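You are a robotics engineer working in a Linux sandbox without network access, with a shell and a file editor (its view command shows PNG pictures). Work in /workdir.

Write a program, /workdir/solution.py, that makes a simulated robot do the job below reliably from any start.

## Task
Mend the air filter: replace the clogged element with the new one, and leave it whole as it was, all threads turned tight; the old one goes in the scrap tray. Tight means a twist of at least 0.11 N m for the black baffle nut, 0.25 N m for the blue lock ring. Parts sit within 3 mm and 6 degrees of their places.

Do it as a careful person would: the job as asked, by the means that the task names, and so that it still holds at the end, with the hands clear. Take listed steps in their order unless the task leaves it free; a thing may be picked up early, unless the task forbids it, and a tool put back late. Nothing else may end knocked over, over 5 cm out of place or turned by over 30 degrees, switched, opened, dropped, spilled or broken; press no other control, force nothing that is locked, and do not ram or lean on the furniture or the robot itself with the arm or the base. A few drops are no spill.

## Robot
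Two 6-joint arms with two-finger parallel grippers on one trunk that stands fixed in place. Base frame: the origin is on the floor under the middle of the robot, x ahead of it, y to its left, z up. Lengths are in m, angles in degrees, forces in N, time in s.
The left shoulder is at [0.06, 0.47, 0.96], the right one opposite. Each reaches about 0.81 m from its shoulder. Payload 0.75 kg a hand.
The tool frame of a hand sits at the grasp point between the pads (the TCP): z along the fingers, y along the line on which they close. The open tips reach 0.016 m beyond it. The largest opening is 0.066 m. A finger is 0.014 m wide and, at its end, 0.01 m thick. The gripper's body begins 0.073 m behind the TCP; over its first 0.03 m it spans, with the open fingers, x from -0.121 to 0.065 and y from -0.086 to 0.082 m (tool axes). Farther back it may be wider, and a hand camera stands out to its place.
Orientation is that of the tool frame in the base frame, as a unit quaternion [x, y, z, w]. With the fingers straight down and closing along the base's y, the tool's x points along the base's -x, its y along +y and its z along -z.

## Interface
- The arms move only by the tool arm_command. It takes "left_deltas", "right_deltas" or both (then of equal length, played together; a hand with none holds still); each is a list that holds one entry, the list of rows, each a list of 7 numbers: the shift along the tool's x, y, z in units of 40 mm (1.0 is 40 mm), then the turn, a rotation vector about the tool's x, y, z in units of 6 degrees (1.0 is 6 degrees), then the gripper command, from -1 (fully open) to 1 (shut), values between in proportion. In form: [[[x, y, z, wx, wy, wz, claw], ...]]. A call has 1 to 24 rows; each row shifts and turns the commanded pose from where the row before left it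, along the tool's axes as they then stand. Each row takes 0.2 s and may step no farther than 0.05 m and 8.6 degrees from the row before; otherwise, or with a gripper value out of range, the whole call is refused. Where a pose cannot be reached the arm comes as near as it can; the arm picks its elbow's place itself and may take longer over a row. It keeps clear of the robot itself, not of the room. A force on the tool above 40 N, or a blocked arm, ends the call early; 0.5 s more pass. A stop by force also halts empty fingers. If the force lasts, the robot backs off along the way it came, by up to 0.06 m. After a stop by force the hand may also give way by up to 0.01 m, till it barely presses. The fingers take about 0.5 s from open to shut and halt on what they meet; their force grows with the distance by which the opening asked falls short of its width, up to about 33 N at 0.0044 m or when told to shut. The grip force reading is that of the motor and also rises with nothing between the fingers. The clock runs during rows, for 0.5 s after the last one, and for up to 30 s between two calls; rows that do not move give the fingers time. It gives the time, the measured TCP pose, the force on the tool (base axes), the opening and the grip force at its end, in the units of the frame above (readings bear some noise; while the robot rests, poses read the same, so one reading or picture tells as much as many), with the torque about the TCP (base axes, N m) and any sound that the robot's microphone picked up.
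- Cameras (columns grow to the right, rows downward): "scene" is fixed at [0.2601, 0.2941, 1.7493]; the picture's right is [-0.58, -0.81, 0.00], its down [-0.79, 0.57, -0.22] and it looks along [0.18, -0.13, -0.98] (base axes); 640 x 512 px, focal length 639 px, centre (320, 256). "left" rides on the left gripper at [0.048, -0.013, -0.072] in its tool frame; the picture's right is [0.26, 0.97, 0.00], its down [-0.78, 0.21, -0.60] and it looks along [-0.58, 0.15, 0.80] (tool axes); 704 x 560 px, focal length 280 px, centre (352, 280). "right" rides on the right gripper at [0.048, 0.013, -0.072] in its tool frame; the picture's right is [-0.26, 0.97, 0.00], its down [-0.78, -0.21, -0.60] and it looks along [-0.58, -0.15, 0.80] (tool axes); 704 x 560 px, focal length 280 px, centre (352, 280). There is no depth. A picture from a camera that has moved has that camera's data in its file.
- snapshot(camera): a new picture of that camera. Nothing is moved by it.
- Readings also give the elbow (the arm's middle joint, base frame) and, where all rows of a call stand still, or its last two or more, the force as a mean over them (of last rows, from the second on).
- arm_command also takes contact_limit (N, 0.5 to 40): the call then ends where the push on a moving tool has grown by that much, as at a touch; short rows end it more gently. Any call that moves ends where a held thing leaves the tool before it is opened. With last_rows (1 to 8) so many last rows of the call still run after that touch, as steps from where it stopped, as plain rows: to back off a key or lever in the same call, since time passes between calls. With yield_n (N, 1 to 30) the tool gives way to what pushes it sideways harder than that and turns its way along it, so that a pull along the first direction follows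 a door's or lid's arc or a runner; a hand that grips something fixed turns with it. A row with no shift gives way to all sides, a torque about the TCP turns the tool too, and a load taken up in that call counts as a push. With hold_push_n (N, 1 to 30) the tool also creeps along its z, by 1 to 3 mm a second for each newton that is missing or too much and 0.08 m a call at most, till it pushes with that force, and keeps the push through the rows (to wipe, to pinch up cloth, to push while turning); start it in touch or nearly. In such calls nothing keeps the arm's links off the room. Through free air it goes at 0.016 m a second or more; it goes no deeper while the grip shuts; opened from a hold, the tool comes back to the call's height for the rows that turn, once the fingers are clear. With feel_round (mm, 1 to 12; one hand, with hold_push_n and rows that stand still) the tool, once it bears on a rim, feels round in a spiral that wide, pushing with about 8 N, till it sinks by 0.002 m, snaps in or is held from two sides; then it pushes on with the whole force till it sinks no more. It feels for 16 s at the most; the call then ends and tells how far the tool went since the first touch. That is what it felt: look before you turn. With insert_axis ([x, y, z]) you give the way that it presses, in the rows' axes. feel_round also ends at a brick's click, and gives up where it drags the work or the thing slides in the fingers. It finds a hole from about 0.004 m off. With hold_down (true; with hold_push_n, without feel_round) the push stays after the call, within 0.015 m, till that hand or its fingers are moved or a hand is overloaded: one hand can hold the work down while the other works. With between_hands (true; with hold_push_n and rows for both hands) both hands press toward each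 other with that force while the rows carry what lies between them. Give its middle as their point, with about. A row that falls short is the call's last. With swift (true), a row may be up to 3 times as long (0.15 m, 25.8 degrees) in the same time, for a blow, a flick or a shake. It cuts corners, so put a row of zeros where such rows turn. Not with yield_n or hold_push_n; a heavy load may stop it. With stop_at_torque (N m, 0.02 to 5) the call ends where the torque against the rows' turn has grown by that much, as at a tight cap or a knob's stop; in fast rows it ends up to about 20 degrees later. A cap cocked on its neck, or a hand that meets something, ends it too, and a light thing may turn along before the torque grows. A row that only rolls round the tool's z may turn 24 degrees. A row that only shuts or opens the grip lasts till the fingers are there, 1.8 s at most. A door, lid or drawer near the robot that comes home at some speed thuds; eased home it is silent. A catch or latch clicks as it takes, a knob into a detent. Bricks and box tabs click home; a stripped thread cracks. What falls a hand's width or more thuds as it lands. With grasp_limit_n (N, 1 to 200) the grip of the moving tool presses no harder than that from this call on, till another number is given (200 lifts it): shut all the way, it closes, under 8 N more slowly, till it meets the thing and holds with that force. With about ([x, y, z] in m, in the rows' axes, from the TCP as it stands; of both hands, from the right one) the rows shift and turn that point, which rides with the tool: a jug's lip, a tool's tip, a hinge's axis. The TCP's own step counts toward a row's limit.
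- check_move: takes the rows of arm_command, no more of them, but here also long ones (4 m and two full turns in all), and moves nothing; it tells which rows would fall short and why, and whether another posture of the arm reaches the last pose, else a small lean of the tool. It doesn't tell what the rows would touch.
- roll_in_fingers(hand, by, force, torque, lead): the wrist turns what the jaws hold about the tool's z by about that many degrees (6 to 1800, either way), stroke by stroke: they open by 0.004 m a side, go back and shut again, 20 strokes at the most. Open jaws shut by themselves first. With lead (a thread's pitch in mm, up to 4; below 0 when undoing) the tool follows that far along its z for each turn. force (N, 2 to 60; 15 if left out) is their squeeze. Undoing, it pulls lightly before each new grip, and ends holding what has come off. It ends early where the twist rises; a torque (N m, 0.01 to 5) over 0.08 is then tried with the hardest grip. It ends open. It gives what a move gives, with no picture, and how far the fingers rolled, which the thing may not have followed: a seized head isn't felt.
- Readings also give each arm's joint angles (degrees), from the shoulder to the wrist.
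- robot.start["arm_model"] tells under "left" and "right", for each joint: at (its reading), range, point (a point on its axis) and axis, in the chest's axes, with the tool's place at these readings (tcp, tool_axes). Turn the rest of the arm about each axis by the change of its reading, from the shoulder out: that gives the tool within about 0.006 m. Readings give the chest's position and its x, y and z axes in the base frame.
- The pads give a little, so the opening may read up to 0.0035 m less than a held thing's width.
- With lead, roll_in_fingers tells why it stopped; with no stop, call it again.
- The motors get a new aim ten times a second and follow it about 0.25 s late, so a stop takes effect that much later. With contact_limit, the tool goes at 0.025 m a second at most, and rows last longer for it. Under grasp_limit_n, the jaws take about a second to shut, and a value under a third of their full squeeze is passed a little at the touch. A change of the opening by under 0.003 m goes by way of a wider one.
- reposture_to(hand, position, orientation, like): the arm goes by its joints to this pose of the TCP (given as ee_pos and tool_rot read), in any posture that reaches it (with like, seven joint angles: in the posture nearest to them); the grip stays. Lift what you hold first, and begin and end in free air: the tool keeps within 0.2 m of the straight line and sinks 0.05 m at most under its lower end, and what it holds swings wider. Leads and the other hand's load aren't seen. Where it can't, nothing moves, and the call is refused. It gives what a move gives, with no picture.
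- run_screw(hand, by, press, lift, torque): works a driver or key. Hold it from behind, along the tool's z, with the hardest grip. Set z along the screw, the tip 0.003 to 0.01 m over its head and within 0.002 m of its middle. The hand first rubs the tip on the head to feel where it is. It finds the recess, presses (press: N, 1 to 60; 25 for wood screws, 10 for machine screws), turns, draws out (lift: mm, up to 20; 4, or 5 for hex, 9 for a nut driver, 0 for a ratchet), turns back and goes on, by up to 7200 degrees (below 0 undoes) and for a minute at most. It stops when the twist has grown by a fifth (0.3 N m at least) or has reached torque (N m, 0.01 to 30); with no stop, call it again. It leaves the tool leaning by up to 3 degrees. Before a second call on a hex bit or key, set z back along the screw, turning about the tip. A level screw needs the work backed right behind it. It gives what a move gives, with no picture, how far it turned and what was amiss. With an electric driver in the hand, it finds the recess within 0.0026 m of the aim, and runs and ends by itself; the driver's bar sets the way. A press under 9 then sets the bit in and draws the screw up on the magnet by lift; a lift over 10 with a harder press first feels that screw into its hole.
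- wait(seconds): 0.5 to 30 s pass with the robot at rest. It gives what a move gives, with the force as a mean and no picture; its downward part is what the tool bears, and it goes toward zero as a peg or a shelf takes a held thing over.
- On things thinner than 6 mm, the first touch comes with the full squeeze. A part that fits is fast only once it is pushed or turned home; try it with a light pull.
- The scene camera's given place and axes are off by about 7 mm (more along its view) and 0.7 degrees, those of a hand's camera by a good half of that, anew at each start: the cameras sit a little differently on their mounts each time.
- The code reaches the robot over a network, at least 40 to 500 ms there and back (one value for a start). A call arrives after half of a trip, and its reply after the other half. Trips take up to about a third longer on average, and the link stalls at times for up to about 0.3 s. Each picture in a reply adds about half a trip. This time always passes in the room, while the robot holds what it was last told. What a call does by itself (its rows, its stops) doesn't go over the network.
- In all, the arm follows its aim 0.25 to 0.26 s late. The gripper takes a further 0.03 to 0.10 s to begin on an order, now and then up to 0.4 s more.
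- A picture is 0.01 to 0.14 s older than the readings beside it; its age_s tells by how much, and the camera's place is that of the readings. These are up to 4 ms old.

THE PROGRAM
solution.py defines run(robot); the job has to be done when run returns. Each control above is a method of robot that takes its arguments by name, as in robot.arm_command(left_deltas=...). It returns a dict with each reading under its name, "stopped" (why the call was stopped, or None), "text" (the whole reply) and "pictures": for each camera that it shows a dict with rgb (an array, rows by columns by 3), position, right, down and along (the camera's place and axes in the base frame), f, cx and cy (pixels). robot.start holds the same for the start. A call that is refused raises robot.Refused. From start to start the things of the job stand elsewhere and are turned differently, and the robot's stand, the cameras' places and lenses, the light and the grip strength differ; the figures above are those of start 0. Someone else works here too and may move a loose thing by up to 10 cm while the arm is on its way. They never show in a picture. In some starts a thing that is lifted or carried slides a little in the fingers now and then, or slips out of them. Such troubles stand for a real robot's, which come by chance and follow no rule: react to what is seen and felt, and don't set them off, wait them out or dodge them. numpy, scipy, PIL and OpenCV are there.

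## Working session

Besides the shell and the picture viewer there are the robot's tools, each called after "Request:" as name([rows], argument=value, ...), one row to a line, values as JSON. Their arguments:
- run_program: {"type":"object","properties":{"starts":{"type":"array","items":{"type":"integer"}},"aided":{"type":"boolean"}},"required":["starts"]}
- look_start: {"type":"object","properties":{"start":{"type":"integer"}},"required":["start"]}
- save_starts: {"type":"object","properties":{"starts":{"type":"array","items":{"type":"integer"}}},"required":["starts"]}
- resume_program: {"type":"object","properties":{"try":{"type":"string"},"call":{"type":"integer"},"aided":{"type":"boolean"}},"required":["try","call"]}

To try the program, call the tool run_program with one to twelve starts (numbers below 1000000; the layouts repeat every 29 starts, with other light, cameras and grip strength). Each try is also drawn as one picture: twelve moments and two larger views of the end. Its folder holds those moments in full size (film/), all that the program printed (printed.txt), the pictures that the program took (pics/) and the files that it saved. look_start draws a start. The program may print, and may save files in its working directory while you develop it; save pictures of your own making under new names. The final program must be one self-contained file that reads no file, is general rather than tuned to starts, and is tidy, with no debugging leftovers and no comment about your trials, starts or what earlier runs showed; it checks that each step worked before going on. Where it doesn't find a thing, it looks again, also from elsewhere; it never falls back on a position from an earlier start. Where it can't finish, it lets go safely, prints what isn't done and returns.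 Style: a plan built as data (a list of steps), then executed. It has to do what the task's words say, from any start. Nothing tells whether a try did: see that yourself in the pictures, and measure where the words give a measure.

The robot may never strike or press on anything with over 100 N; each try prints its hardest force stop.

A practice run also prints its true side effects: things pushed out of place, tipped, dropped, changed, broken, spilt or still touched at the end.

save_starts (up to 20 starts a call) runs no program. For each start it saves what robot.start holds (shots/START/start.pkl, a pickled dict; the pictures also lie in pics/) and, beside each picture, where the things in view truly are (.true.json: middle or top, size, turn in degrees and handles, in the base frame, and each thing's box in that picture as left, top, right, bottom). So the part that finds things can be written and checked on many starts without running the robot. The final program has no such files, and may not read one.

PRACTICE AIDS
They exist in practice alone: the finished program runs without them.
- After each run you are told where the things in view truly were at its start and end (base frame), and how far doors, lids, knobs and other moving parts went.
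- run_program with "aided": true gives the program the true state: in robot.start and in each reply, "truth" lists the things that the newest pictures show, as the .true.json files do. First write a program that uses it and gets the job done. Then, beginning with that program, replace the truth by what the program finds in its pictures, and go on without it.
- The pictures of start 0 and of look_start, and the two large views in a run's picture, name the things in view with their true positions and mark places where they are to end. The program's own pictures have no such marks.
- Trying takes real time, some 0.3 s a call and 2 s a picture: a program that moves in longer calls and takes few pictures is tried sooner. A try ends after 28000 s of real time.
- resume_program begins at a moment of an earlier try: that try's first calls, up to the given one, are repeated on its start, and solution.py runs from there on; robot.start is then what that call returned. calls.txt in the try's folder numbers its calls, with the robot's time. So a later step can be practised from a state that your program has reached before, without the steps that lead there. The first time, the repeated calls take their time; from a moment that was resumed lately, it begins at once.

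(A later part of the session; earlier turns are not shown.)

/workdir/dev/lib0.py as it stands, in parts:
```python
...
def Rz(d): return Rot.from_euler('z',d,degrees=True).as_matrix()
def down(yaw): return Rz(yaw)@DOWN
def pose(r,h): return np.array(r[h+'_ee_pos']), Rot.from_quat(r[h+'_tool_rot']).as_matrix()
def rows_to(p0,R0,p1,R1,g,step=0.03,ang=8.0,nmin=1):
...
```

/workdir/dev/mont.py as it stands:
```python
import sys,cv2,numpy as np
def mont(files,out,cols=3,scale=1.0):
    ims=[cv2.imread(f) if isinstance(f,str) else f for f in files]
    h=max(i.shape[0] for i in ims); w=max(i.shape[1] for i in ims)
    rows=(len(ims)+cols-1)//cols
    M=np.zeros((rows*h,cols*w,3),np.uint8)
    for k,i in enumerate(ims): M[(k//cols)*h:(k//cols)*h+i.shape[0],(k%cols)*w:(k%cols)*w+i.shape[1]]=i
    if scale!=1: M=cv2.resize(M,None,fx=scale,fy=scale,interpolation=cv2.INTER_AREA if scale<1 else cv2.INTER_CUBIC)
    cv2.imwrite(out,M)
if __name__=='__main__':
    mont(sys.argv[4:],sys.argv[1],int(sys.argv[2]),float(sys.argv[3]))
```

```bash
cd /workdir; df -h . | tail -1; cat dev/lib0.py - > solution.py <<'E'
def run(robot):
    r=robot.start
    st={h:pose(r,h) for h in('left','right')}
    log=[]
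    F=np.array([t['centre'] for t in r['truth'] if t['name']=='blue lock ring'][0]); F[2]=0
    def go(h,t,Rt,g=-1,snap=True):
        rows=rows_to(*st[h],np.array(t),Rt,g)+[[0,0,0,0,0,0,g]]*3
        for i in range(0,len(rows),24):
            r=robot.arm_command(**{h+'_deltas':[rows[i:i+24]]})
        st[h]=(np.array(t),Rt)
        if snap:
            s=robot.snapshot(camera=h)
            r.pop('pictures'); log.append(dict(h=h,r=r,pic=s['pictures'][h],cmd=st[h]))
    go('right',[0.33,-0.3,1.05],down(0),snap=False)
    a=np.degrees(np.arctan2(F[1]-.47,F[0]-.06))
    go('left',F+[0,0,1.0],down(a))
    go('left',F+[0,0,.95],down(a))
    for y in (0,-60,-120,-60,0,60,120,0): go('left',F+[0,0,.92],down(a+y))
    for g in (-.5,0,.5,.95,-1): go('left',F+[0,0,.92],down(a),g)
    for d in ([.03,0,0],[-.03,0,0],[0,.04,0],[0,-.04,0]): go('left',F+[0,0,.92]+Rz(a)@d,down(a))
    go('left',F+[-.03,.12,.93],down(-90))
    go('left',F+[-.03,.12,.83],down(-90))
    go('left',F+[-.03,.12,1.0],down(-45),snap=False)
    go('left',[.33,.36,1.05],down(0),snap=False)
    for t,y in (([F[0]-.03,F[1]-.12,.97],90),([F[0]-.03,F[1]-.12,.92],120),([F[0]-.03,F[1]-.12,.92],60),([F[0]-.05,F[1]-.08,.95],0)):
        go('right',t,down(y))
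    for g in (0,.95): go('right',t,down(y),g)
    pickle.dump(dict(log=log,F=F,start={k:v for k,v in robot.start.items()}),open('log.pkl','wb'))
E
```

```text
/dev/vda        252G  1.5G   80G   2% /
```

Request:
run_program(starts=[0,10,13,19], aided=true)

```text
start 0: the program ran to its end; ended at 81 s after 57 calls; force stops 0; side effects: none; picture: runs/006_start0/film.png
truly, at the start (base frame, m): yellow swirl ring middle [0.515, 0.13, 0.796], turned -90.0 degrees; new element middle [0.45, -0.128, 0.755], turned -66.0 degrees; clear filter bowl middle [0.515, 0.13, 0.831], turned -90.0 degrees; black baffle nut middle [0.515, 0.13, 0.836], turned -90.0 degrees; blue lock ring middle [0.515, 0.13, 0.797], turned -90.0 degrees; clogged element middle [0.515, 0.13, 0.814], turned -90.0 degrees; filter scrap top [0.526, 0.359, 0.744], turned -104.0 degrees; scrap tray middle [0.526, 0.359, 0.754], turned -104.0 degrees; leaflet middle [0.757, 0.22, 0.873], turned -106.0 degrees
truly, at the end (base frame, m): yellow swirl ring middle [0.515, 0.13, 0.796], turned -90.0 degrees; new element middle [0.45, -0.128, 0.755], turned -66.0 degrees; clear filter bowl middle [0.515, 0.13, 0.831], turned -90.0 degrees; black baffle nut middle [0.515, 0.13, 0.836], turned -90.0 degrees; blue lock ring middle [0.515, 0.13, 0.797], turned -90.0 degrees; clogged element middle [0.515, 0.13, 0.814], turned -90.0 degrees; filter scrap top [0.526, 0.359, 0.744], turned -104.0 degrees; scrap tray middle [0.526, 0.359, 0.754], turned -104.0 degrees; leaflet middle [0.757, 0.22, 0.873], turned -106.0 degrees

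start 10: the program ran to its end; ended at 91 s after 57 calls; force stops 0; side effects: none; picture: runs/006_start10/film.png
truly, at the start (base frame, m): yellow swirl ring middle [0.315, 0.08, 0.796], turned -90.0 degrees; new element middle [0.377, 0.183, 0.755], turned -170.0 degrees; clear filter bowl middle [0.315, 0.08, 0.831], turned -90.0 degrees; black baffle nut middle [0.315, 0.08, 0.836], turned -90.0 degrees; blue lock ring middle [0.315, 0.08, 0.797], turned -90.0 degrees; clogged element middle [0.315, 0.08, 0.814], turned -90.0 degrees; filter scrap top [0.397, 0.345, 0.744], turned -78.0 degrees; leaflet middle [0.657, 0.056, 0.873], turned -84.0 degrees; scrap tray middle [0.397, 0.345, 0.754], turned -78.0 degrees
truly, at the end (base frame, m): yellow swirl ring middle [0.315, 0.08, 0.796], turned -90.0 degrees; new element middle [0.377, 0.183, 0.755], turned -170.0 degrees; clear filter bowl middle [0.315, 0.08, 0.831], turned -90.0 degrees; black baffle nut middle [0.315, 0.08, 0.836], turned -90.0 degrees; blue lock ring middle [0.315, 0.08, 0.797], turned -90.0 degrees; clogged element middle [0.315, 0.08, 0.814], turned -90.0 degrees; filter scrap top [0.397, 0.345, 0.744], turned -78.0 degrees; scrap tray middle [0.397, 0.345, 0.754], turned -78.0 degrees; leaflet middle [0.657, 0.056, 0.873], turned -84.0 degrees

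start 13: the program ran to its end; ended at 70 s after 57 calls; force stops 0; side effects: none; picture: runs/006_start13/film.png
truly, at the start (base frame, m): yellow swirl ring middle [0.365, 0.08, 0.796], turned -90.0 degrees; new element middle [0.292, -0.081, 0.755], turned -171.0 degrees; clear filter bowl middle [0.365, 0.08, 0.831], turned -90.0 degrees; black baffle nut middle [0.365, 0.08, 0.836], turned -90.0 degrees; blue lock ring middle [0.365, 0.08, 0.797], turned -90.0 degrees; clogged element middle [0.365, 0.08, 0.814], turned -90.0 degrees; filter scrap top [0.38, 0.316, 0.744], turned -121.0 degrees; scrap tray middle [0.38, 0.316, 0.754], turned -121.0 degrees
truly, at the end (base frame, m): yellow swirl ring middle [0.365, 0.08, 0.796], turned -90.0 degrees; new element middle [0.292, -0.081, 0.755], turned -171.0 degrees; clear filter bowl middle [0.365, 0.08, 0.831], turned -90.0 degrees; black baffle nut middle [0.365, 0.08, 0.836], turned -90.0 degrees; blue lock ring middle [0.365, 0.08, 0.797], turned -90.0 degrees; clogged element middle [0.365, 0.08, 0.814], turned -90.0 degrees; filter scrap top [0.38, 0.316, 0.744], turned -121.0 degrees; scrap tray middle [0.38, 0.316, 0.754], turned -121.0 degrees

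start 19: the program ran to its end; ended at 84 s after 57 calls; force stops 0; side effects: none; picture: runs/006_start19/film.png
truly, at the start (base frame, m): yellow swirl ring middle [0.415, 0.08, 0.796], turned -90.0 degrees; new element middle [0.385, -0.173, 0.755], turned -164.0 degrees; clear filter bowl middle [0.415, 0.08, 0.831], turned -90.0 degrees; black baffle nut middle [0.415, 0.08, 0.836], turned -90.0 degrees; blue lock ring middle [0.415, 0.08, 0.797], turned -90.0 degrees; clogged element middle [0.415, 0.08, 0.814], turned -90.0 degrees; filter scrap top [0.371, 0.308, 0.744], turned -124.0 degrees; scrap tray middle [0.371, 0.308, 0.754], turned -124.0 degrees
truly, at the end (base frame, m): yellow swirl ring middle [0.415, 0.08, 0.796], turned -90.0 degrees; new element middle [0.385, -0.173, 0.755], turned -164.0 degrees; clear filter bowl middle [0.415, 0.08, 0.831], turned -90.0 degrees; black baffle nut middle [0.415, 0.08, 0.836], turned -90.0 degrees; blue lock ring middle [0.415, 0.08, 0.797], turned -90.0 degrees; clogged element middle [0.415, 0.08, 0.814], turned -90.0 degrees; scrap tray middle [0.371, 0.308, 0.754], turned -124.0 degrees; leaflet middle [0.642, 0.086, 0.873], turned -93.0 degrees
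```

```bash
cd /workdir; cat > dev/v0.py <<'E'
import cv2,json,numpy as np,pickle,sys
from scipy.spatial.transform import Rotation as Rot
sys.path.insert(0,'/workdir/dev')
from mont import mont
np.set_printoptions(precision=4, suppress=True, linewidth=160)
def proj(c,P):
    d=P-c['position']; z=d@c['along']
    return np.stack([c['cx']+c['f']*(d@c['right'])/z,c['cy']+c['f']*(d@c['down'])/z],-1)
def plane(c,o,u,v,w,h,res):
    a,b=np.meshgrid(np.arange(-w/2,w/2,res)+res/2,np.arange(h/2,-h/2,-res)-res/2)
    P=o+a[...,None]*np.array(u)+b[...,None]*np.array(v)
    m=proj(c,P).astype(np.float32)-0.5
    return cv2.remap(np.ascontiguousarray(c['rgb'][...,::-1]),m[...,0],m[...,1],cv2.INTER_CUBIC)
E
python3 - <<'E'
import sys; sys.path.insert(0,'/workdir/dev')
from v0 import *
ims=[]
for s in (0,10,13,19):
    D=pickle.load(open(f'runs/006_start{s}/log.pkl','rb'))
    for k in (1,2,15):
        ims.append(plane(D['log'][k]['pic'],D['F']+[0,0,.748],[0,-1,0],[1,0,0],.2,.16,.0004))
mont(ims,'dev/m1.png',3)
D=pickle.load(open(f'runs/006_start13/log.pkl','rb'))
mont([D['log'][k]['pic']['rgb'][...,::-1] for k in (9,12,13,20,22,26)],'dev/m2.png',3,.9)
E
```

```text
(no output)
```

View /workdir/dev/m1.png

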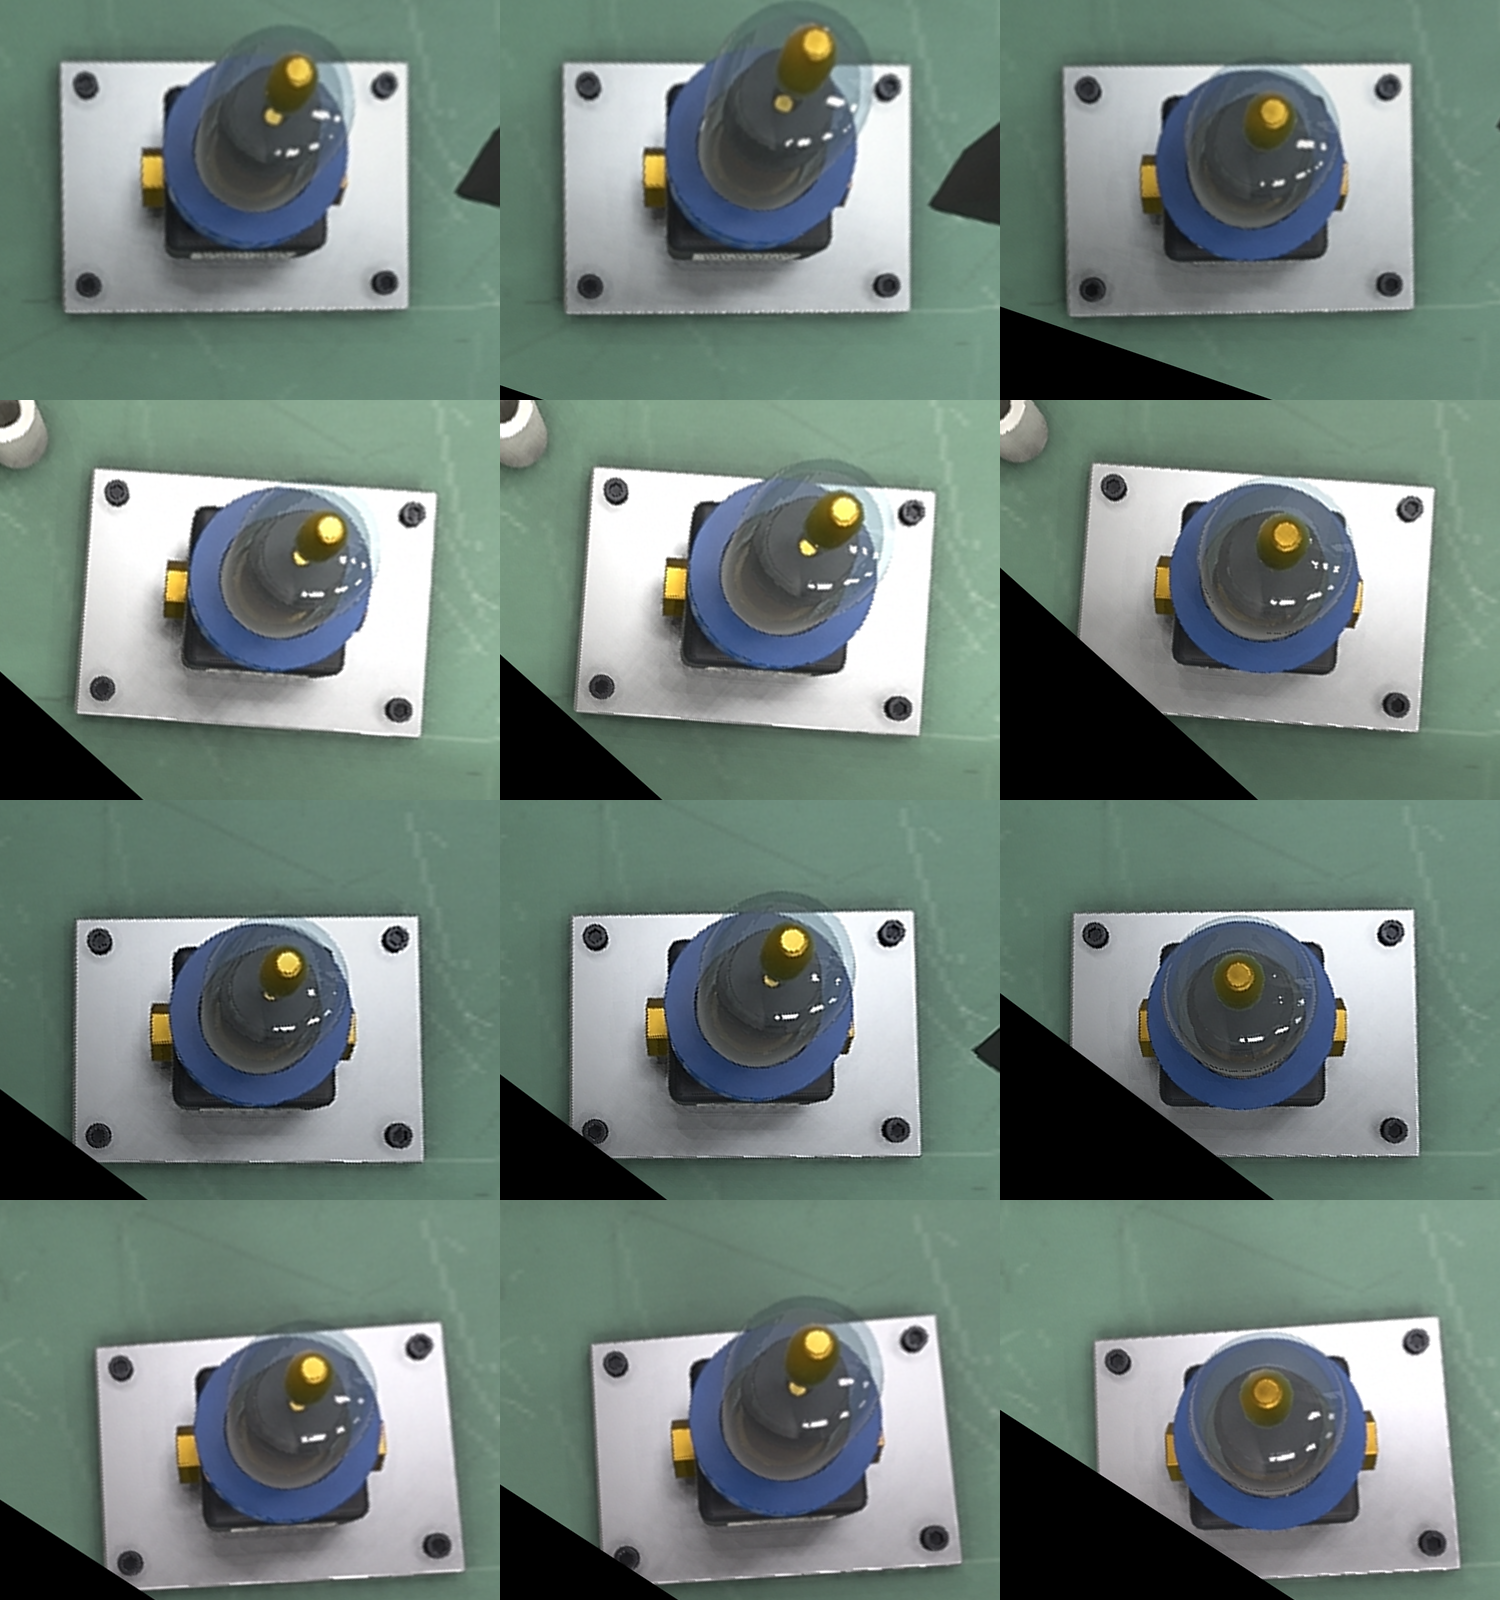

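View /workdir/dev/m2.png

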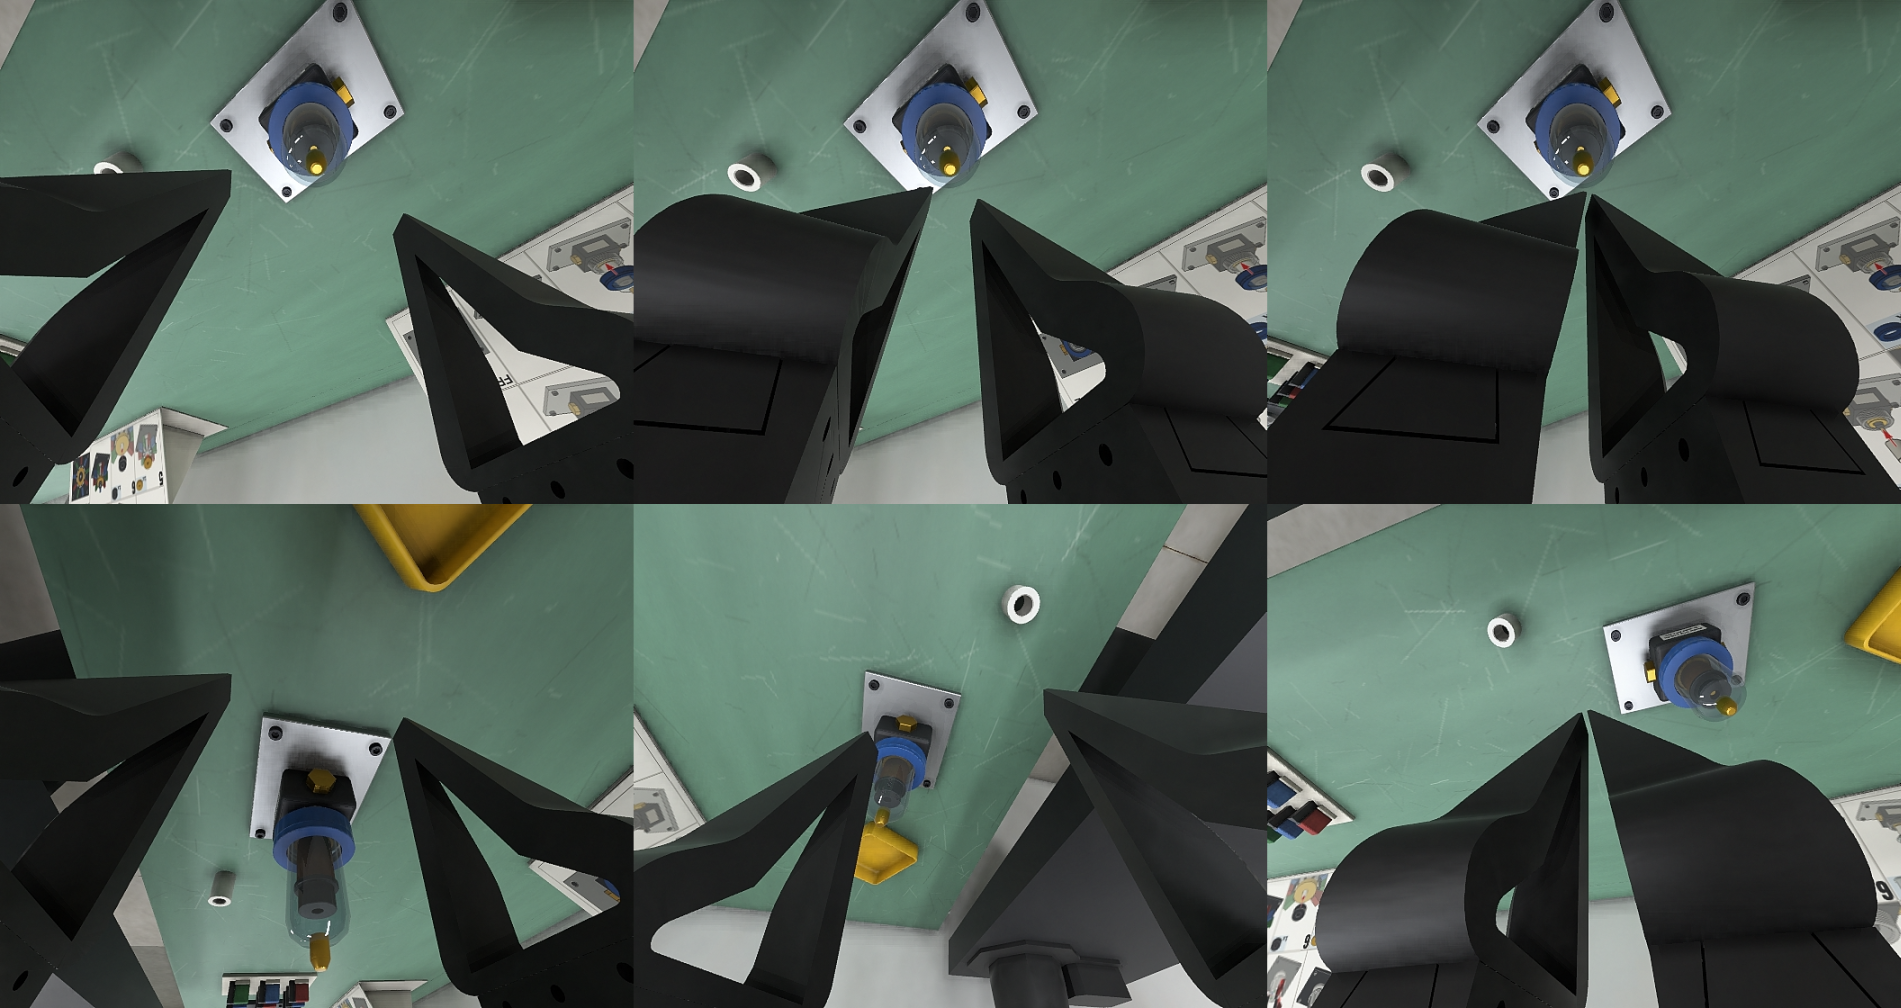

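```bash
cd /workdir; cat > dev/v1.py <<'E'
from v0 import *
from scipy import ndimage
def H(R,p):
    T=np.eye(4);T[:3,:3]=R;T[:3,3]=p;return T
inv=np.linalg.inv
def camT(c): return H(Rot.from_matrix(np.stack([c['right'],c['down'],c['along']],1)).as_matrix(),c['position'])
def toolT(r,h): return H(Rot.from_quat(r[h+'_tool_rot']).as_matrix(),r[h+'_ee_pos'])
def ap(T,P): return P@T[:3,:3].T+T[:3,3]
def px(c,Q): return np.array([c['cx'],c['cy']])+c['f']*Q[...,:2]/np.maximum(Q[...,2:],1e-3)
def chans(c):
    if 'ch' not in c:
        a=c['rgb'].astype(np.float32); s=a.sum(2)/3
        g=a[...,1]-(a[...,0]+a[...,2])/2
        c['ch']=dict(dark=-s,grey=-g,light=s,blue=a[...,2]-(a[...,0]+a[...,1])/2,plate=s*0.25-g)
    return c['ch']
def seg(a,b,out,n):
    a,b=np.array(a,float),np.array(b,float); t=(np.arange(n)+.5)/n
    return a+t[:,None]*(b-a),np.tile((b-a)/np.linalg.norm(b-a),(n,1)),np.tile(np.array(out,float),(n,1))
def cat(L): return tuple(np.concatenate(x) for x in zip(*L))
def cyl(eye,r,z0,z1,c=(0,0),n=24):
    a=np.arange(n)*2*np.pi/n; o=np.stack([np.cos(a),np.sin(a),0*a],1); P=o*r+[c[0],c[1],0]
    near=((eye-P)*o).sum(1)>0
    P[:,2]=np.where(near,z0,z1)
    return P,np.stack([-o[:,1],o[:,0],0*a],1),o
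def hidden(eye,P,cyls):
    m=np.zeros(len(P),bool)
    for (cx,cy,r,z0,z1) in cyls:
        d=eye-P
        t0=np.clip((z0-P[:,2])/d[:,2],0,1); t1=np.clip((z1-P[:,2])/d[:,2],0,1)
        w=np.array([cx,cy])-P[:,:2]; t=np.clip((w*d[:,:2]).sum(1)/(d[:,:2]**2).sum(1),t0,t1)
        m|=(np.linalg.norm(w-t[:,None]*d[:,:2],axis=1)<r)&(t1>t0)
    return m
G=dict(a=.05,b=.07,bx=.04,by=.06,br=.0045,bh=.005,th=.008)
def plate_model(eye,G=G):
    a,b=G['a'],G['b']; L=[]
    for o,p,q in (((1,0,0),(a,-b),(a,b)),((-1,0,0),(-a,-b),(-a,b)),((0,1,0),(-a,b),(a,b)),((0,-1,0),(-a,-b),(a,-b))):
        side=(eye[:2]-p)@np.array(o[:2])>0
        z=-G['th'] if side else 0
        L.append(seg((*p,z),(*q,z),o,40))
    E=cat(L); B=cat([cyl(eye,G['br'],0,G['bh'],(sx*G['bx'],sy*G['by'])) for sx in(-1,1) for sy in(-1,1)])
    occ=[(0,0,.041,0,.04),(0,0,.032,0.03,.06),(0,0,.022,.05,.125)]
    out=[]
    for ch,M in (('plate',E),('dark',B)):
        k=~hidden(eye,M[0],occ); out.append((ch,*[x[k] for x in M]))
    return out
def search(c,ch,uv,nrm,L,mask=None,minmag=3):
    s=np.arange(-L-1.5,L+1.51,.5); tg=np.stack([-nrm[:,1],nrm[:,0]],1)
    X=uv[:,None,None]+s[None,:,None,None]*nrm[:,None,None]+np.array([-1,0,1])[None,None,:,None]*tg[:,None,None]-.5
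    X=X.reshape(len(uv),-1,2).astype(np.float32)
    v=cv2.remap(chans(c)[ch],X[...,0],X[...,1],cv2.INTER_LINEAR,borderMode=cv2.BORDER_REPLICATE).reshape(len(uv),-1,3).mean(2)
    g=v[:,:-4]-v[:,4:]; s=s[2:-2]
    w=g*np.exp(-.5*(s/(L*.8+1))**2)
    pk=(g[:,1:-1]>=g[:,:-2])&(g[:,1:-1]>g[:,2:])
    k=np.argmax(np.where(pk,w[:,1:-1],-1e9),1)+1; i=np.arange(len(uv))
    a,b,d=g[i,k-1],g[i,k],g[i,k+1]
    off=s[k]+.25*(a-d)/np.minimum(a-2*b+d,-1e-6)
    h,wd=c['rgb'].shape[:2]
    ok=pk[i,k-1]&(b>minmag)&(uv[:,0]>3)&(uv[:,1]>3)&(uv[:,0]<wd-3)&(uv[:,1]<h-3)
    if mask is not None: ok&=~mask[np.clip(uv[:,1].astype(int),0,h-1),np.clip(uv[:,0].astype(int),0,wd-1)]
    return off,ok,b
def measure(c,T,model,L,mask=None):
    eye=inv(T)[:3,3]; out=[]
    for gi,(ch,P,Tg,O) in enumerate(model(eye)):
        if not len(P): continue
        uv=px(c,ap(T,P)); t=px(c,ap(T,P+1e-4*Tg))-uv; n=np.stack([t[:,1],-t[:,0]],1); n/=np.linalg.norm(n,axis=1)[:,None]
        n*=np.sign(((px(c,ap(T,P+1e-4*O))-uv)*n).sum(1))[:,None]
        off,ok,mag=search(c,ch,uv,n,L,mask)
        out.append((P[ok],(uv+off[:,None]*n)[ok],n[ok],np.full(ok.sum(),gi)))
    return cat(out)
def fit(c,T,model,Ls=(12,8,4,2.5,2),mask=None,prior=None):
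    T0=T.copy()
    for L in Ls:
        P,U,N,gi=measure(c,T,model,L,mask)
        for it in range(6):
            Q=ap(T,P); e=((px(c,Q)-U)*N).sum(1)
            g=c['f']/Q[:,2:]*np.c_[N,-(N*Q[:,:2]).sum(1)/Q[:,2]]@T[:3,:3]
            J=np.c_[g,np.cross(P,g)]
            sc=max(.35,L*.5*.6**it); w=1/(1+(e/sc)**2)**2
            A=J.T@(J*w[:,None])+np.diag([1e2]*3+[1]*3); d=-np.linalg.solve(A,J.T@(w*e))
            T=T@H(Rot.from_rotvec(d[3:]).as_matrix(),d[:3])
    e=((px(c,ap(T,P))-U)*N).sum(1)
    return T,dict(P=P,U=U,N=N,e=e,g=gi,cov=inv(A)*.3**2)
def draw(c,T,model,info=None,s=2):
    im=cv2.resize(np.ascontiguousarray(c['rgb'][...,::-1]),None,fx=s,fy=s,interpolation=cv2.INTER_CUBIC)
    for ch,P,_,_ in model(inv(T)[:3,3]):
        for u in px(c,ap(T,P)): cv2.circle(im,tuple(((u*s-.5)*16).astype(int)),14,(0,0,255),-1,cv2.LINE_AA,4)
    return im
def coarse(c,T,model,rng=.03,yaws=(-4,0,4)):
    best=None
    ch=chans(c); eye=inv(T)[:3,3]; M=model(eye)
    sm={k:cv2.GaussianBlur(ch[k],(0,0),1.5) for k in('plate','dark')}
    g=np.arange(-rng,rng+1e-6,.002); D=np.array([(x,y,0) for x in g for y in g])
    for yw in yaws:
        R=Rot.from_euler('z',yw,degrees=True).as_matrix(); sc=0
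        for k,P,Tg,O in M:
            for sg in(1,-1):
                u=px(c,ap(T,((P-sg*.003*O)@R.T)[None,::2]+D[:,None])).astype(np.float32)-.5
                sc=sc+sg*cv2.remap(sm[k],u[...,0],u[...,1],cv2.INTER_LINEAR,borderMode=cv2.BORDER_REPLICATE).sum(1)*(1 if k=='plate' else .5)
        i=np.argmax(sc)
        if best is None or sc[i]>best[0]: best=(sc[i],T@H(R,D[i]))
    return best[1]
E
cat > dev/t1.py <<'E'
from v1 import *
res={}
for s in (0,10,13,19):
    D=pickle.load(open(f'/workdir/runs/006_start{s}/log.pkl','rb'))
    W=H(np.eye(3),D['F']+[0,0,.748]); ims=[]; res[s]=[]
    for k,l in enumerate(D['log']):
        c=l['pic']; T=inv(camT(c))@W
        T=coarse(c,T,plate_model); T,info=fit(c,T,plate_model)
        C=W@inv(T); X=inv(toolT(l['r'],l['h']))@camT(c); tool=C@inv(X); rd=toolT(l['r'],l['h'])
        e=info['e']; inl=abs(e)<1
        if s in (0,13): print(s,k,l['h'],len(e),inl.sum(),'rms %.2f'%e[inl].std(),'bias',np.round([np.median(e[info['g']==g]) for g in(0,1)],2),'dp',np.round((tool-rd)[:3,3]*1e3,1),'dR',np.round(Rot.from_matrix(tool[:3,:3]@rd[:3,:3].T).as_rotvec(degrees=True),2))
        res[s].append((T,info))
        if k in(2,4,8,20): ims.append(draw(c,T,plate_model)[:700,300:1100])
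    if s==13: mont(ims,'/workdir/dev/m1.png',2)
pickle.dump(res,open('/workdir/dev/res1.pkl','wb'))
E
cd dev; time python3 t1.py
```

```text
0 0 left 236 233 rms 0.31 bias [-0.04  0.  ] dp [-4.6  2.4  2.5] dR [-1.69  0.45 -1.48]
0 1 left 207 196 rms 0.32 bias [-0.03 -0.11] dp [-2.1  0.5  2.6] dR [-1.66  1.07 -0.69]
0 2 left 199 186 rms 0.32 bias [-0.03 -0.11] dp [-1.7  0.7  2.2] dR [-1.7   1.14 -0.43]
0 3 left 181 169 rms 0.35 bias [-0.01 -0.28] dp [-3.1  3.5  2.5] dR [-2.27  0.65 -0.39]
0 4 left 176 161 rms 0.32 bias [-0.04 -0.24] dp [-2.6  1.6  3. ] dR [-1.42  0.61 -0.27]
0 5 left 181 168 rms 0.35 bias [-0.01 -0.19] dp [-2.6  3.5  2.4] dR [-2.21  0.85 -0.4 ]
0 6 left 199 187 rms 0.31 bias [-0.03 -0.08] dp [-1.6  1.   2.3] dR [-1.71  1.21 -0.42]
0 7 left 216 195 rms 0.28 bias [-0.03 -0.09] dp [-1.1  1.8  1.8] dR [-2.11  0.96 -0.5 ]
0 8 left 189 166 rms 0.34 bias [ 0.02 -0.13] dp [-0.2  4.9  1.9] dR [-2.9   1.18 -0.38]
0 9 left 200 189 rms 0.30 bias [-0.03 -0.12] dp [-1.5 -0.2  2.3] dR [-1.44  1.26 -0.4 ]
0 10 left 193 182 rms 0.30 bias [-0.03 -0.08] dp [-1.6  0.   2.6] dR [-1.5   1.18 -0.41]
0 11 left 190 179 rms 0.30 bias [-0.02 -0.09] dp [-2.1  0.7  2.6] dR [-1.7   1.02 -0.44]
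0 12 left 196 185 rms 0.29 bias [-0.03 -0.04] dp [-1.6  0.4  2.4] dR [-1.55  1.2  -0.4 ]
0 13 left 200 191 rms 0.31 bias [-0.03 -0.12] dp [-1.7  0.4  2.5] dR [-1.57  1.12 -0.43]
0 14 left 200 189 rms 0.31 bias [-0.03 -0.11] dp [-1.8  0.5  2.4] dR [-1.59  1.14 -0.44]
0 15 left 226 201 rms 0.31 bias [-0.03 -0.05] dp [-2.8  1.8  2.3] dR [-1.81  0.57 -1.06]
0 16 left 202 194 rms 0.25 bias [-0.03 -0.17] dp [-2.  -2.4  3.8] dR [-0.65  1.56 -0.02]
0 17 left 186 173 rms 0.33 bias [-0.03 -0.02] dp [-0.5  1.   2.7] dR [-1.85  1.32 -0.48]
0 18 left 236 236 rms 0.34 bias [ 0.   -0.14] dp [-5.5  1.5  2.2] dR [-1.77  0.42 -0.49]
0 19 left 167 139 rms 0.27 bias [-0.01  0.47] dp [-0.3  9.9  1.3] dR [-3.25  1.56 -0.15]
0 20 left 155 132 rms 0.26 bias [-0.03  0.61] dp [-2.  10.9 -0.2] dR [-3.16  0.88  0.54]
0 21 right 188 171 rms 0.36 bias [0.01 0.22] dp [-0.5  2.2 18. ] dR [-0.81 -1.21  0.82]
0 22 right 167 134 rms 0.33 bias [-0.02  0.3 ] dp [-2.9 -9.2  1. ] dR [ 1.76 -2.68  1.66]
0 23 right 78 64 rms 0.25 bias [-0.03 -0.05] dp [ 29.3  -5.5 -18.3] dR [4.59 2.34 4.59]
0 24 right 142 131 rms 0.30 bias [ 0.02 -0.06] dp [-19.8  18.2  25.2] dR [-3.53 -3.99  0.26]
0 25 right 190 166 rms 0.36 bias [0.01 0.03] dp [-10.7   8.8  11.8] dR [-0.55 -2.92  0.89]
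0 26 right 190 168 rms 0.35 bias [0.01 0.12] dp [-10.2   9.1  12.4] dR [-0.63 -2.77  0.87]
13 0 left 240 229 rms 0.26 bias [-0.02 -0.31] dp [-1.4 -6.1  5.4] dR [ 1.61 -4.2   0.47]
13 1 left 221 206 rms 0.27 bias [-0.01 -0.4 ] dp [ 0.8 -5.2  5. ] dR [ 1.22 -3.86 -0.13]
13 2 left 194 179 rms 0.27 bias [ 0.   -0.43] dp [ 2.1 -6.7  4.5] dR [ 1.4  -3.46 -0.5 ]
13 3 left 219 206 rms 0.29 bias [ 0.01 -0.39] dp [-1.  -8.5  4.8] dR [ 1.6  -3.98 -0.43]
13 4 left 232 199 rms 0.31 bias [-0.01 -0.37] dp [ -3.2 -10.9   3.4] dR [ 2.43 -4.07 -0.46]
13 5 left 216 205 rms 0.31 bias [ 0.01 -0.45] dp [-0.8 -8.7  4.8] dR [ 1.61 -3.91 -0.45]
13 6 left 198 184 rms 0.29 bias [-0.01 -0.44] dp [ 2.1 -7.   4.4] dR [ 1.49 -3.43 -0.54]
13 7 left 202 185 rms 0.31 bias [-0.01 -0.53] dp [ 0.5 -4.6  4.2] dR [ 1.23 -3.88 -0.56]
13 8 left 182 165 rms 0.32 bias [-0.04 -0.43] dp [-5.  -2.1  4.6] dR [ 0.76 -4.96 -0.51]
13 9 left 195 181 rms 0.29 bias [-0.01 -0.47] dp [ 1.9 -7.3  4.4] dR [ 1.51 -3.53 -0.52]
13 10 left 194 178 rms 0.28 bias [-0.   -0.41] dp [ 2.6 -7.4  4.6] dR [ 1.53 -3.31 -0.56]
13 11 left 191 175 rms 0.29 bias [-0.01 -0.42] dp [ 2.5 -6.9  4.5] dR [ 1.4  -3.37 -0.56]
13 12 left 188 171 rms 0.29 bias [-0.01 -0.44] dp [ 2.5 -7.4  4.5] dR [ 1.53 -3.35 -0.58]
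13 13 left 193 179 rms 0.30 bias [-0.01 -0.43] dp [ 2.4 -7.4  4.4] dR [ 1.5  -3.39 -0.57]
13 14 left 196 180 rms 0.28 bias [-0.   -0.49] dp [ 2.2 -6.7  4.5] dR [ 1.37 -3.45 -0.57]
13 15 left 175 164 rms 0.31 bias [ 0.01 -0.51] dp [ 0.5 -5.5  4.9] dR [ 0.92 -3.9  -0.26]
13 16 left 173 162 rms 0.26 bias [-0.   -0.34] dp [ 4.  -7.5  4.7] dR [ 1.76 -2.91 -0.87]
13 17 left 145 133 rms 0.32 bias [-0.   -0.63] dp [-2.7 -5.4  5.8] dR [ 1.41 -4.95 -0.42]
13 18 left 234 231 rms 0.33 bias [-0.01 -0.43] dp [-1.1 -6.8  4.8] dR [ 0.87 -4.13 -0.56]
13 19 left 179 148 rms 0.29 bias [-0.03  0.34] dp [5.1 1.8 2.7] dR [ 0.53 -2.62 -1.31]
13 20 left 147 130 rms 0.33 bias [-0.02  0.52] dp [ 0.9 -1.1 -0.1] dR [-0.28 -2.97 -1.95]
13 21 right 200 175 rms 0.30 bias [-0.01  0.05] dp [ 7.7 -9.1 -0.3] dR [-0.86  1.44 -0.2 ]
13 22 right 172 127 rms 0.26 bias [-0.01  0.64] dp [ 4.8 -7.7 -2.5] dR [-0.67  0.66 -0.36]
13 23 right 143 111 rms 0.33 bias [-0.   -0.16] dp [ 4.4 -9.   0.7] dR [-1.18  1.28 -0.14]
13 24 right 203 192 rms 0.30 bias [-0.01 -0.22] dp [-4.   1.2  2.5] dR [-2.82  0.02 -0.59]
13 25 right 194 177 rms 0.31 bias [ 0.   -0.13] dp [-3.5  1.2  2.3] dR [-2.81  0.11 -0.52]
13 26 right 208 191 rms 0.28 bias [-0.01 -0.39] dp [-5.4  1.8  2.7] dR [-2.91 -0.26 -0.7 ]
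real	0m22.318s
user	0m21.023s
sys	0m1.143s
```

View /workdir/dev/m1.png

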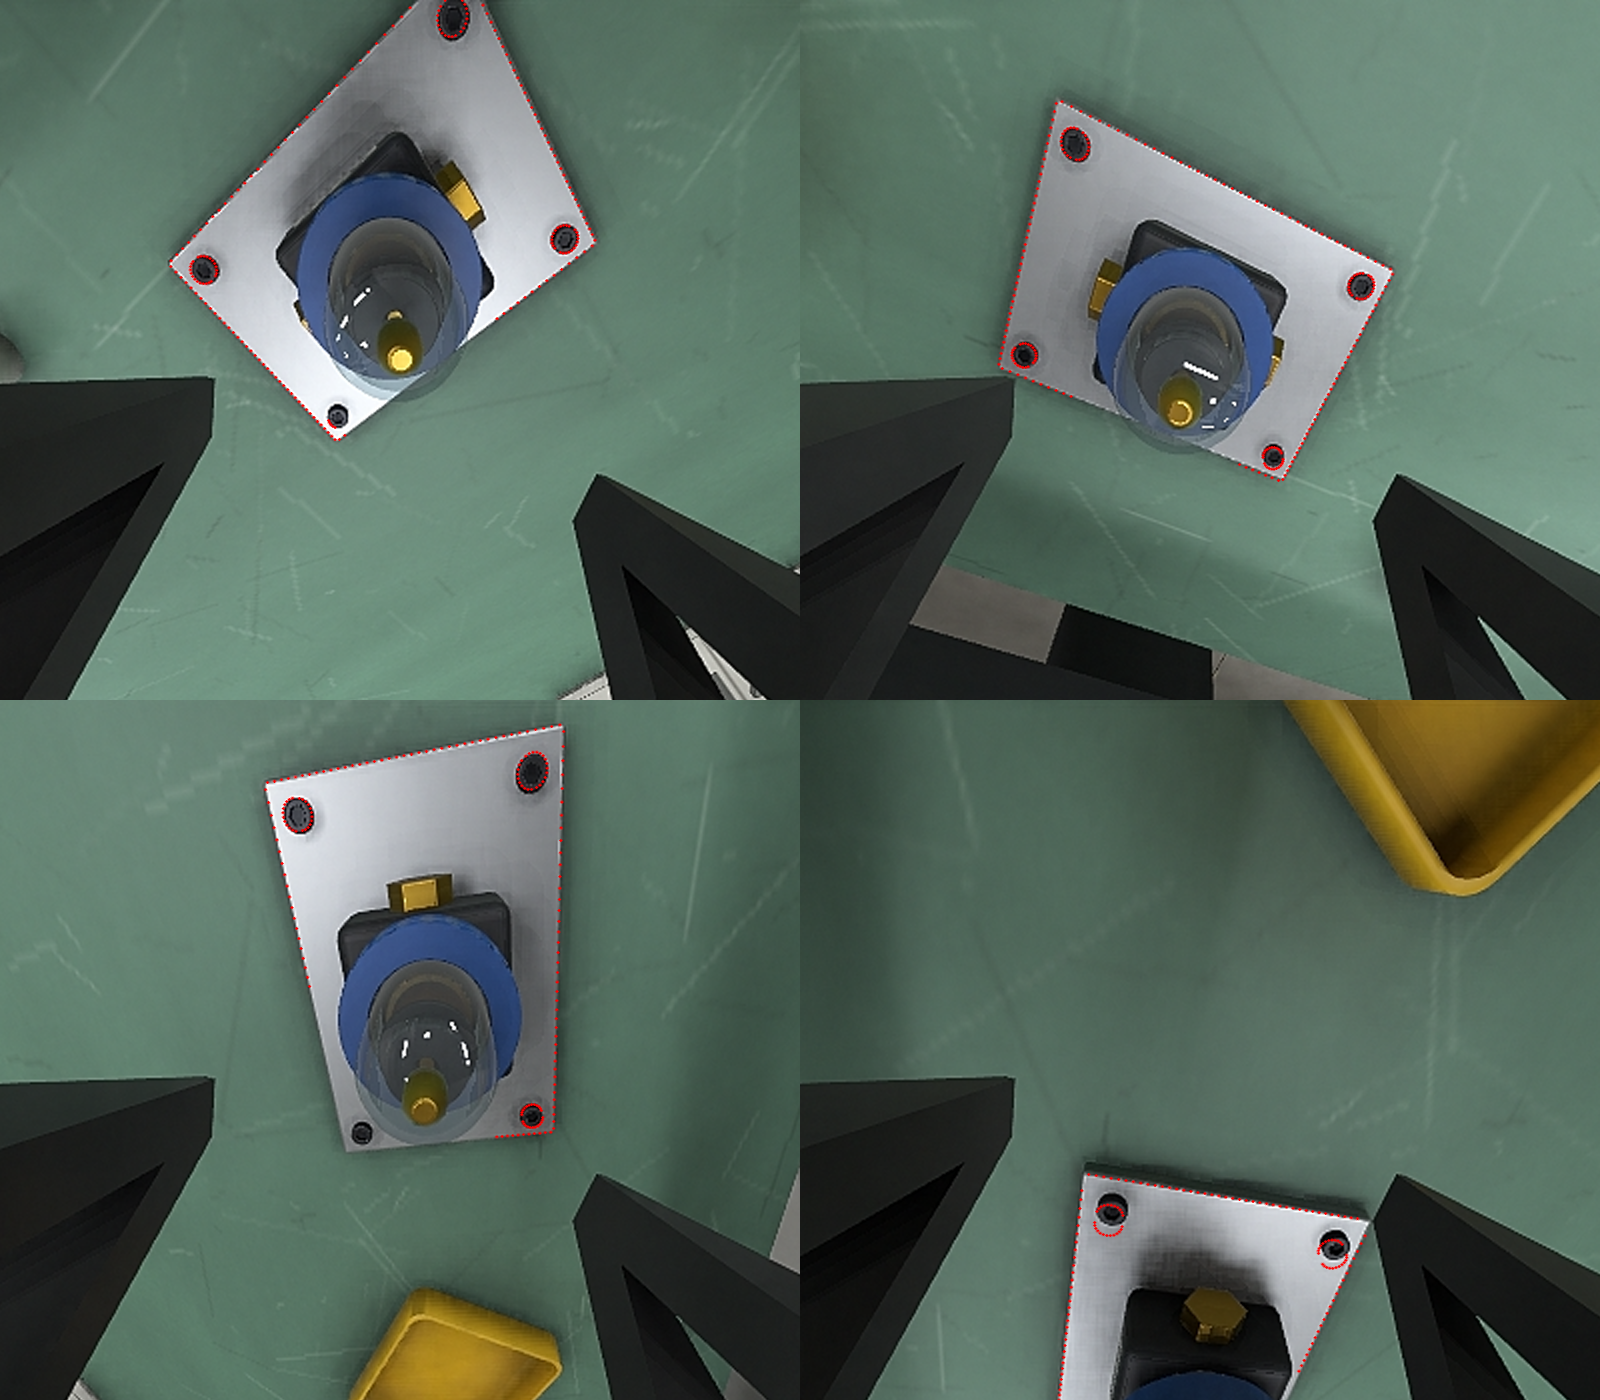

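```bash
cd /workdir/dev; sed -i "s/z=-G\['th'\] if side else 0/z=0/" v1.py; cat >> v1.py <<'E'
def circle(r,z,n=48,sign=1):
    a=np.arange(n)*2*np.pi/n; o=np.stack([np.cos(a),np.sin(a),0*a],1)
    return o*r+[0,0,z],np.stack([-o[:,1],o[:,0],0*a],1),o*sign
def finger_mask(c):
    s=-chans(c)['dark']; m=(cv2.GaussianBlur(s,(0,0),1.5)<62).astype(np.uint8)
    m=cv2.morphologyEx(m,cv2.MORPH_OPEN,np.ones((5,5),np.uint8))
    n,lab=cv2.connectedComponents(m)
    keep=set(lab[-3,:])|set(lab[250:,2])|set(lab[250:,-3]); keep.discard(0)
    return cv2.dilate(np.isin(lab,list(keep)).astype(np.uint8),np.ones((9,9),np.uint8))>0
def full_model(eye):
    M=cyl(eye,.0286,.041,.058,n=72); k=~hidden(eye,M[0],[(0,0,.021,.059,.125)])
    return plate_model(eye)+[('blue',*[x[k] for x in M])]
E
cat > t2.py <<'E'
from v1 import *
from scipy.optimize import least_squares
from scipy.sparse import lil_matrix
obs=[]
for si,s in enumerate((0,10,13,19)):
    D=pickle.load(open(f'/workdir/runs/006_start{s}/log.pkl','rb'))
    W=H(np.eye(3),D['F']+[0,0,.748])
    for k,l in enumerate(D['log']):
        if l['h']!='left' or k in(10,11,12,13,14): continue
        c=l['pic']; T=inv(camT(c))@W; m=finger_mask(c)
        T=coarse(c,T,plate_model); T,info=fit(c,T,plate_model,mask=m); T,info=fit(c,T,full_model,(3,2.5),mask=m)
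        obs.append((si,k,{a:c[a] for a in('f','cx','cy')},T,info))
names=['b','bx','by','br','bh','k1','dcx','dcy','fs','rr','rz1','rz0']
def unpack(x): return dict(zip(names,x[:len(names)])),x[len(names):len(names)+12].reshape(4,3),x[len(names)+12:].reshape(-1,6)
def res(x,fix):
    g,bias,ps=unpack(x); out=[]
    for (si,k,c,T,I),d in zip(obs,ps):
        P=I['P'].copy(); gi=I['g']
        m=gi==0; P[m,1]*=1+g['b']/70
        m=gi==1; cen=np.sign(P[m,:2])*[.04,.06]; P[m,:2]=np.sign(cen)*[.04+g['bx']/1e3,.06+g['by']/1e3]+(P[m,:2]-cen)*(1+g['br']/4.5); P[m,2]*=1+g['bh']/5
        m=gi==2; P[m,:2]*=1+g['rr']/28.6; P[m,2]+=np.where(P[m,2]>.05,g['rz1'],g['rz0'])/1e3
        Q=ap(T@H(Rot.from_rotvec(d[3:]/100).as_matrix(),d[:3]/1e3),P); u=Q[:,:2]/Q[:,2:]
        u=u*(1+g['k1']/100*(u**2).sum(1))[:,None]*c['f']*(1+g['fs']/100)+[c['cx']+g['dcx'],c['cy']+g['dcy']]
        out.append(((u-I['U'])*I['N']).sum(1)+bias[si][gi])
    return np.concatenate(out+[np.array([g[n]*(100 if n in fix else .01) for n in names]),bias.ravel()*2])
n0=len(names)+12; x0=np.zeros(n0+6*len(obs)); r=res(x0,[])
S=lil_matrix((len(r),len(x0))); S[:,:n0]=1; i=0
for j,o in enumerate(obs): n=len(o[4]['P']); S[i:i+n,n0+6*j:n0+6*j+6]=1; i+=n
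for fix in ([],['k1','dcx','dcy','fs']):
    o=least_squares(res,x0,args=(fix,),jac_sparsity=S,loss='cauchy',f_scale=.3,max_nfev=30,x_scale='jac')
    g,b,ps=unpack(o.x); print({k:round(float(v),3) for k,v in g.items()}); print(b.round(2).tolist(),o.cost,np.median(abs(o.fun)))
print([ (o[2]['f']) for o in obs if o[1]==0])
E
time python3 t2.py
```

```text
{'b': 0.007, 'bx': -0.532, 'by': -0.281, 'br': 0.269, 'bh': -0.005, 'k1': -0.002, 'dcx': 0.059, 'dcy': 0.032, 'fs': -0.034, 'rr': 0.42, 'rz1': 0.313, 'rz0': 0.7}
[[0.1, -0.24, 0.58], [0.01, -0.06, 0.58], [-0.09, 0.07, 0.65], [0.06, -0.14, 0.63]] 303.7091246227732 0.1475133313269621
{'b': 0.003, 'bx': -0.537, 'by': -0.287, 'br': 0.286, 'bh': 0.003, 'k1': 0.001, 'dcx': 0.021, 'dcy': 0.008, 'fs': -0.023, 'rr': 0.442, 'rz1': 0.286, 'rz0': 0.703}
[[0.1, -0.26, 0.56], [0.0, -0.08, 0.56], [-0.1, 0.04, 0.63], [0.06, -0.17, 0.6]] 303.04874273655963 0.14732603716333964
[279.9, 279.9, 279.9, 279.9]
real	0m49.623s
user	0m55.646s
sys	0m0.833s
```

```bash
cd /workdir/dev; cat >> v1.py <<'E'
def ba(resfun,n0,nv,idx,iters=12,sc=.3,k=6):
    """resfun(x)->r ; first n0 shared, then k per view; idx: view of each residual (-1 none)"""
    x=np.zeros(n0+k*nv)
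    for it in range(iters):
        r=resfun(x); J=np.zeros((len(r),len(x)),np.float32)
        for j in range(n0):
            y=x.copy(); y[j]+=1e-3; J[:,j]=(resfun(y)-r)/1e-3
        m=np.nonzero(idx>=0)[0]
        for j in range(k):
            y=x.copy(); y[n0+j::k]+=1e-3; J[m,n0+k*idx[m]+j]=((resfun(y)-r)/1e-3)[m]
        w=np.where(idx>=0,1/(1+(r/sc)**2),1); J=J.astype(float)
        A=J.T@(J*w[:,None])+1e-6*np.eye(len(x)); x-=np.linalg.solve(A,J.T@(w*r))
    return x,resfun(x),np.sqrt(np.diag(inv(A)))*.3
E
python3 - <<'E'
s=open('t2.py').read()
s=s[:s.index("S=lil_matrix")]+'''
idx=np.concatenate([np.full(len(o[4]['P']),j) for j,o in enumerate(obs)]); idx=np.r_[idx,np.full(len(r)-len(idx),-1)]
for fix in ([],['k1','dcx','dcy','fs']):
    x,r,sd=ba(lambda x:res(x,fix),n0,len(obs),idx)
    g,b,ps=unpack(x); print({k:round(float(v),3) for k,v in g.items()}); print(sd[:12].round(2)); print(b.round(2).tolist(),np.median(abs(r)))
'''
open('t2.py','w').write(s)
E
time python3 t2.py; cat ../shots/*/pics/000_left.json | grep -o '"f": [0-9.]*' | sort | uniq -c
```

```text
{'b': -0.007, 'bx': -0.609, 'by': -0.383, 'br': 0.617, 'bh': -0.037, 'k1': -0.884, 'dcx': 0.424, 'dcy': 0.443, 'fs': -1.517, 'rr': 0.523, 'rz1': 0.131, 'rz0': 0.149}
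[0.01 0.02 0.03 0.02 0.04 0.06 0.07 0.26 0.1  0.04 0.07 0.05]
[[0.03, -0.66, 0.22], [-0.1, -0.51, 0.18], [-0.26, -0.39, 0.2], [-0.03, -0.61, 0.2]] 0.13709460243493365
{'b': -0.071, 'bx': -0.679, 'by': -0.508, 'br': 0.624, 'bh': 0.07, 'k1': -0.0, 'dcx': 0.0, 'dcy': 0.0, 'fs': -0.001, 'rr': 0.737, 'rz1': -0.086, 'rz0': 0.35}
[0.01 0.02 0.03 0.02 0.04 0.   0.   0.   0.   0.04 0.06 0.05]
[[-0.08, -0.7, 0.05], [-0.21, -0.55, 0.02], [-0.37, -0.43, 0.05], [-0.16, -0.66, 0.05]] 0.142545435782659
     29 "f": 279.9
real	0m29.436s
user	0m32.963s
sys	0m1.786s
```

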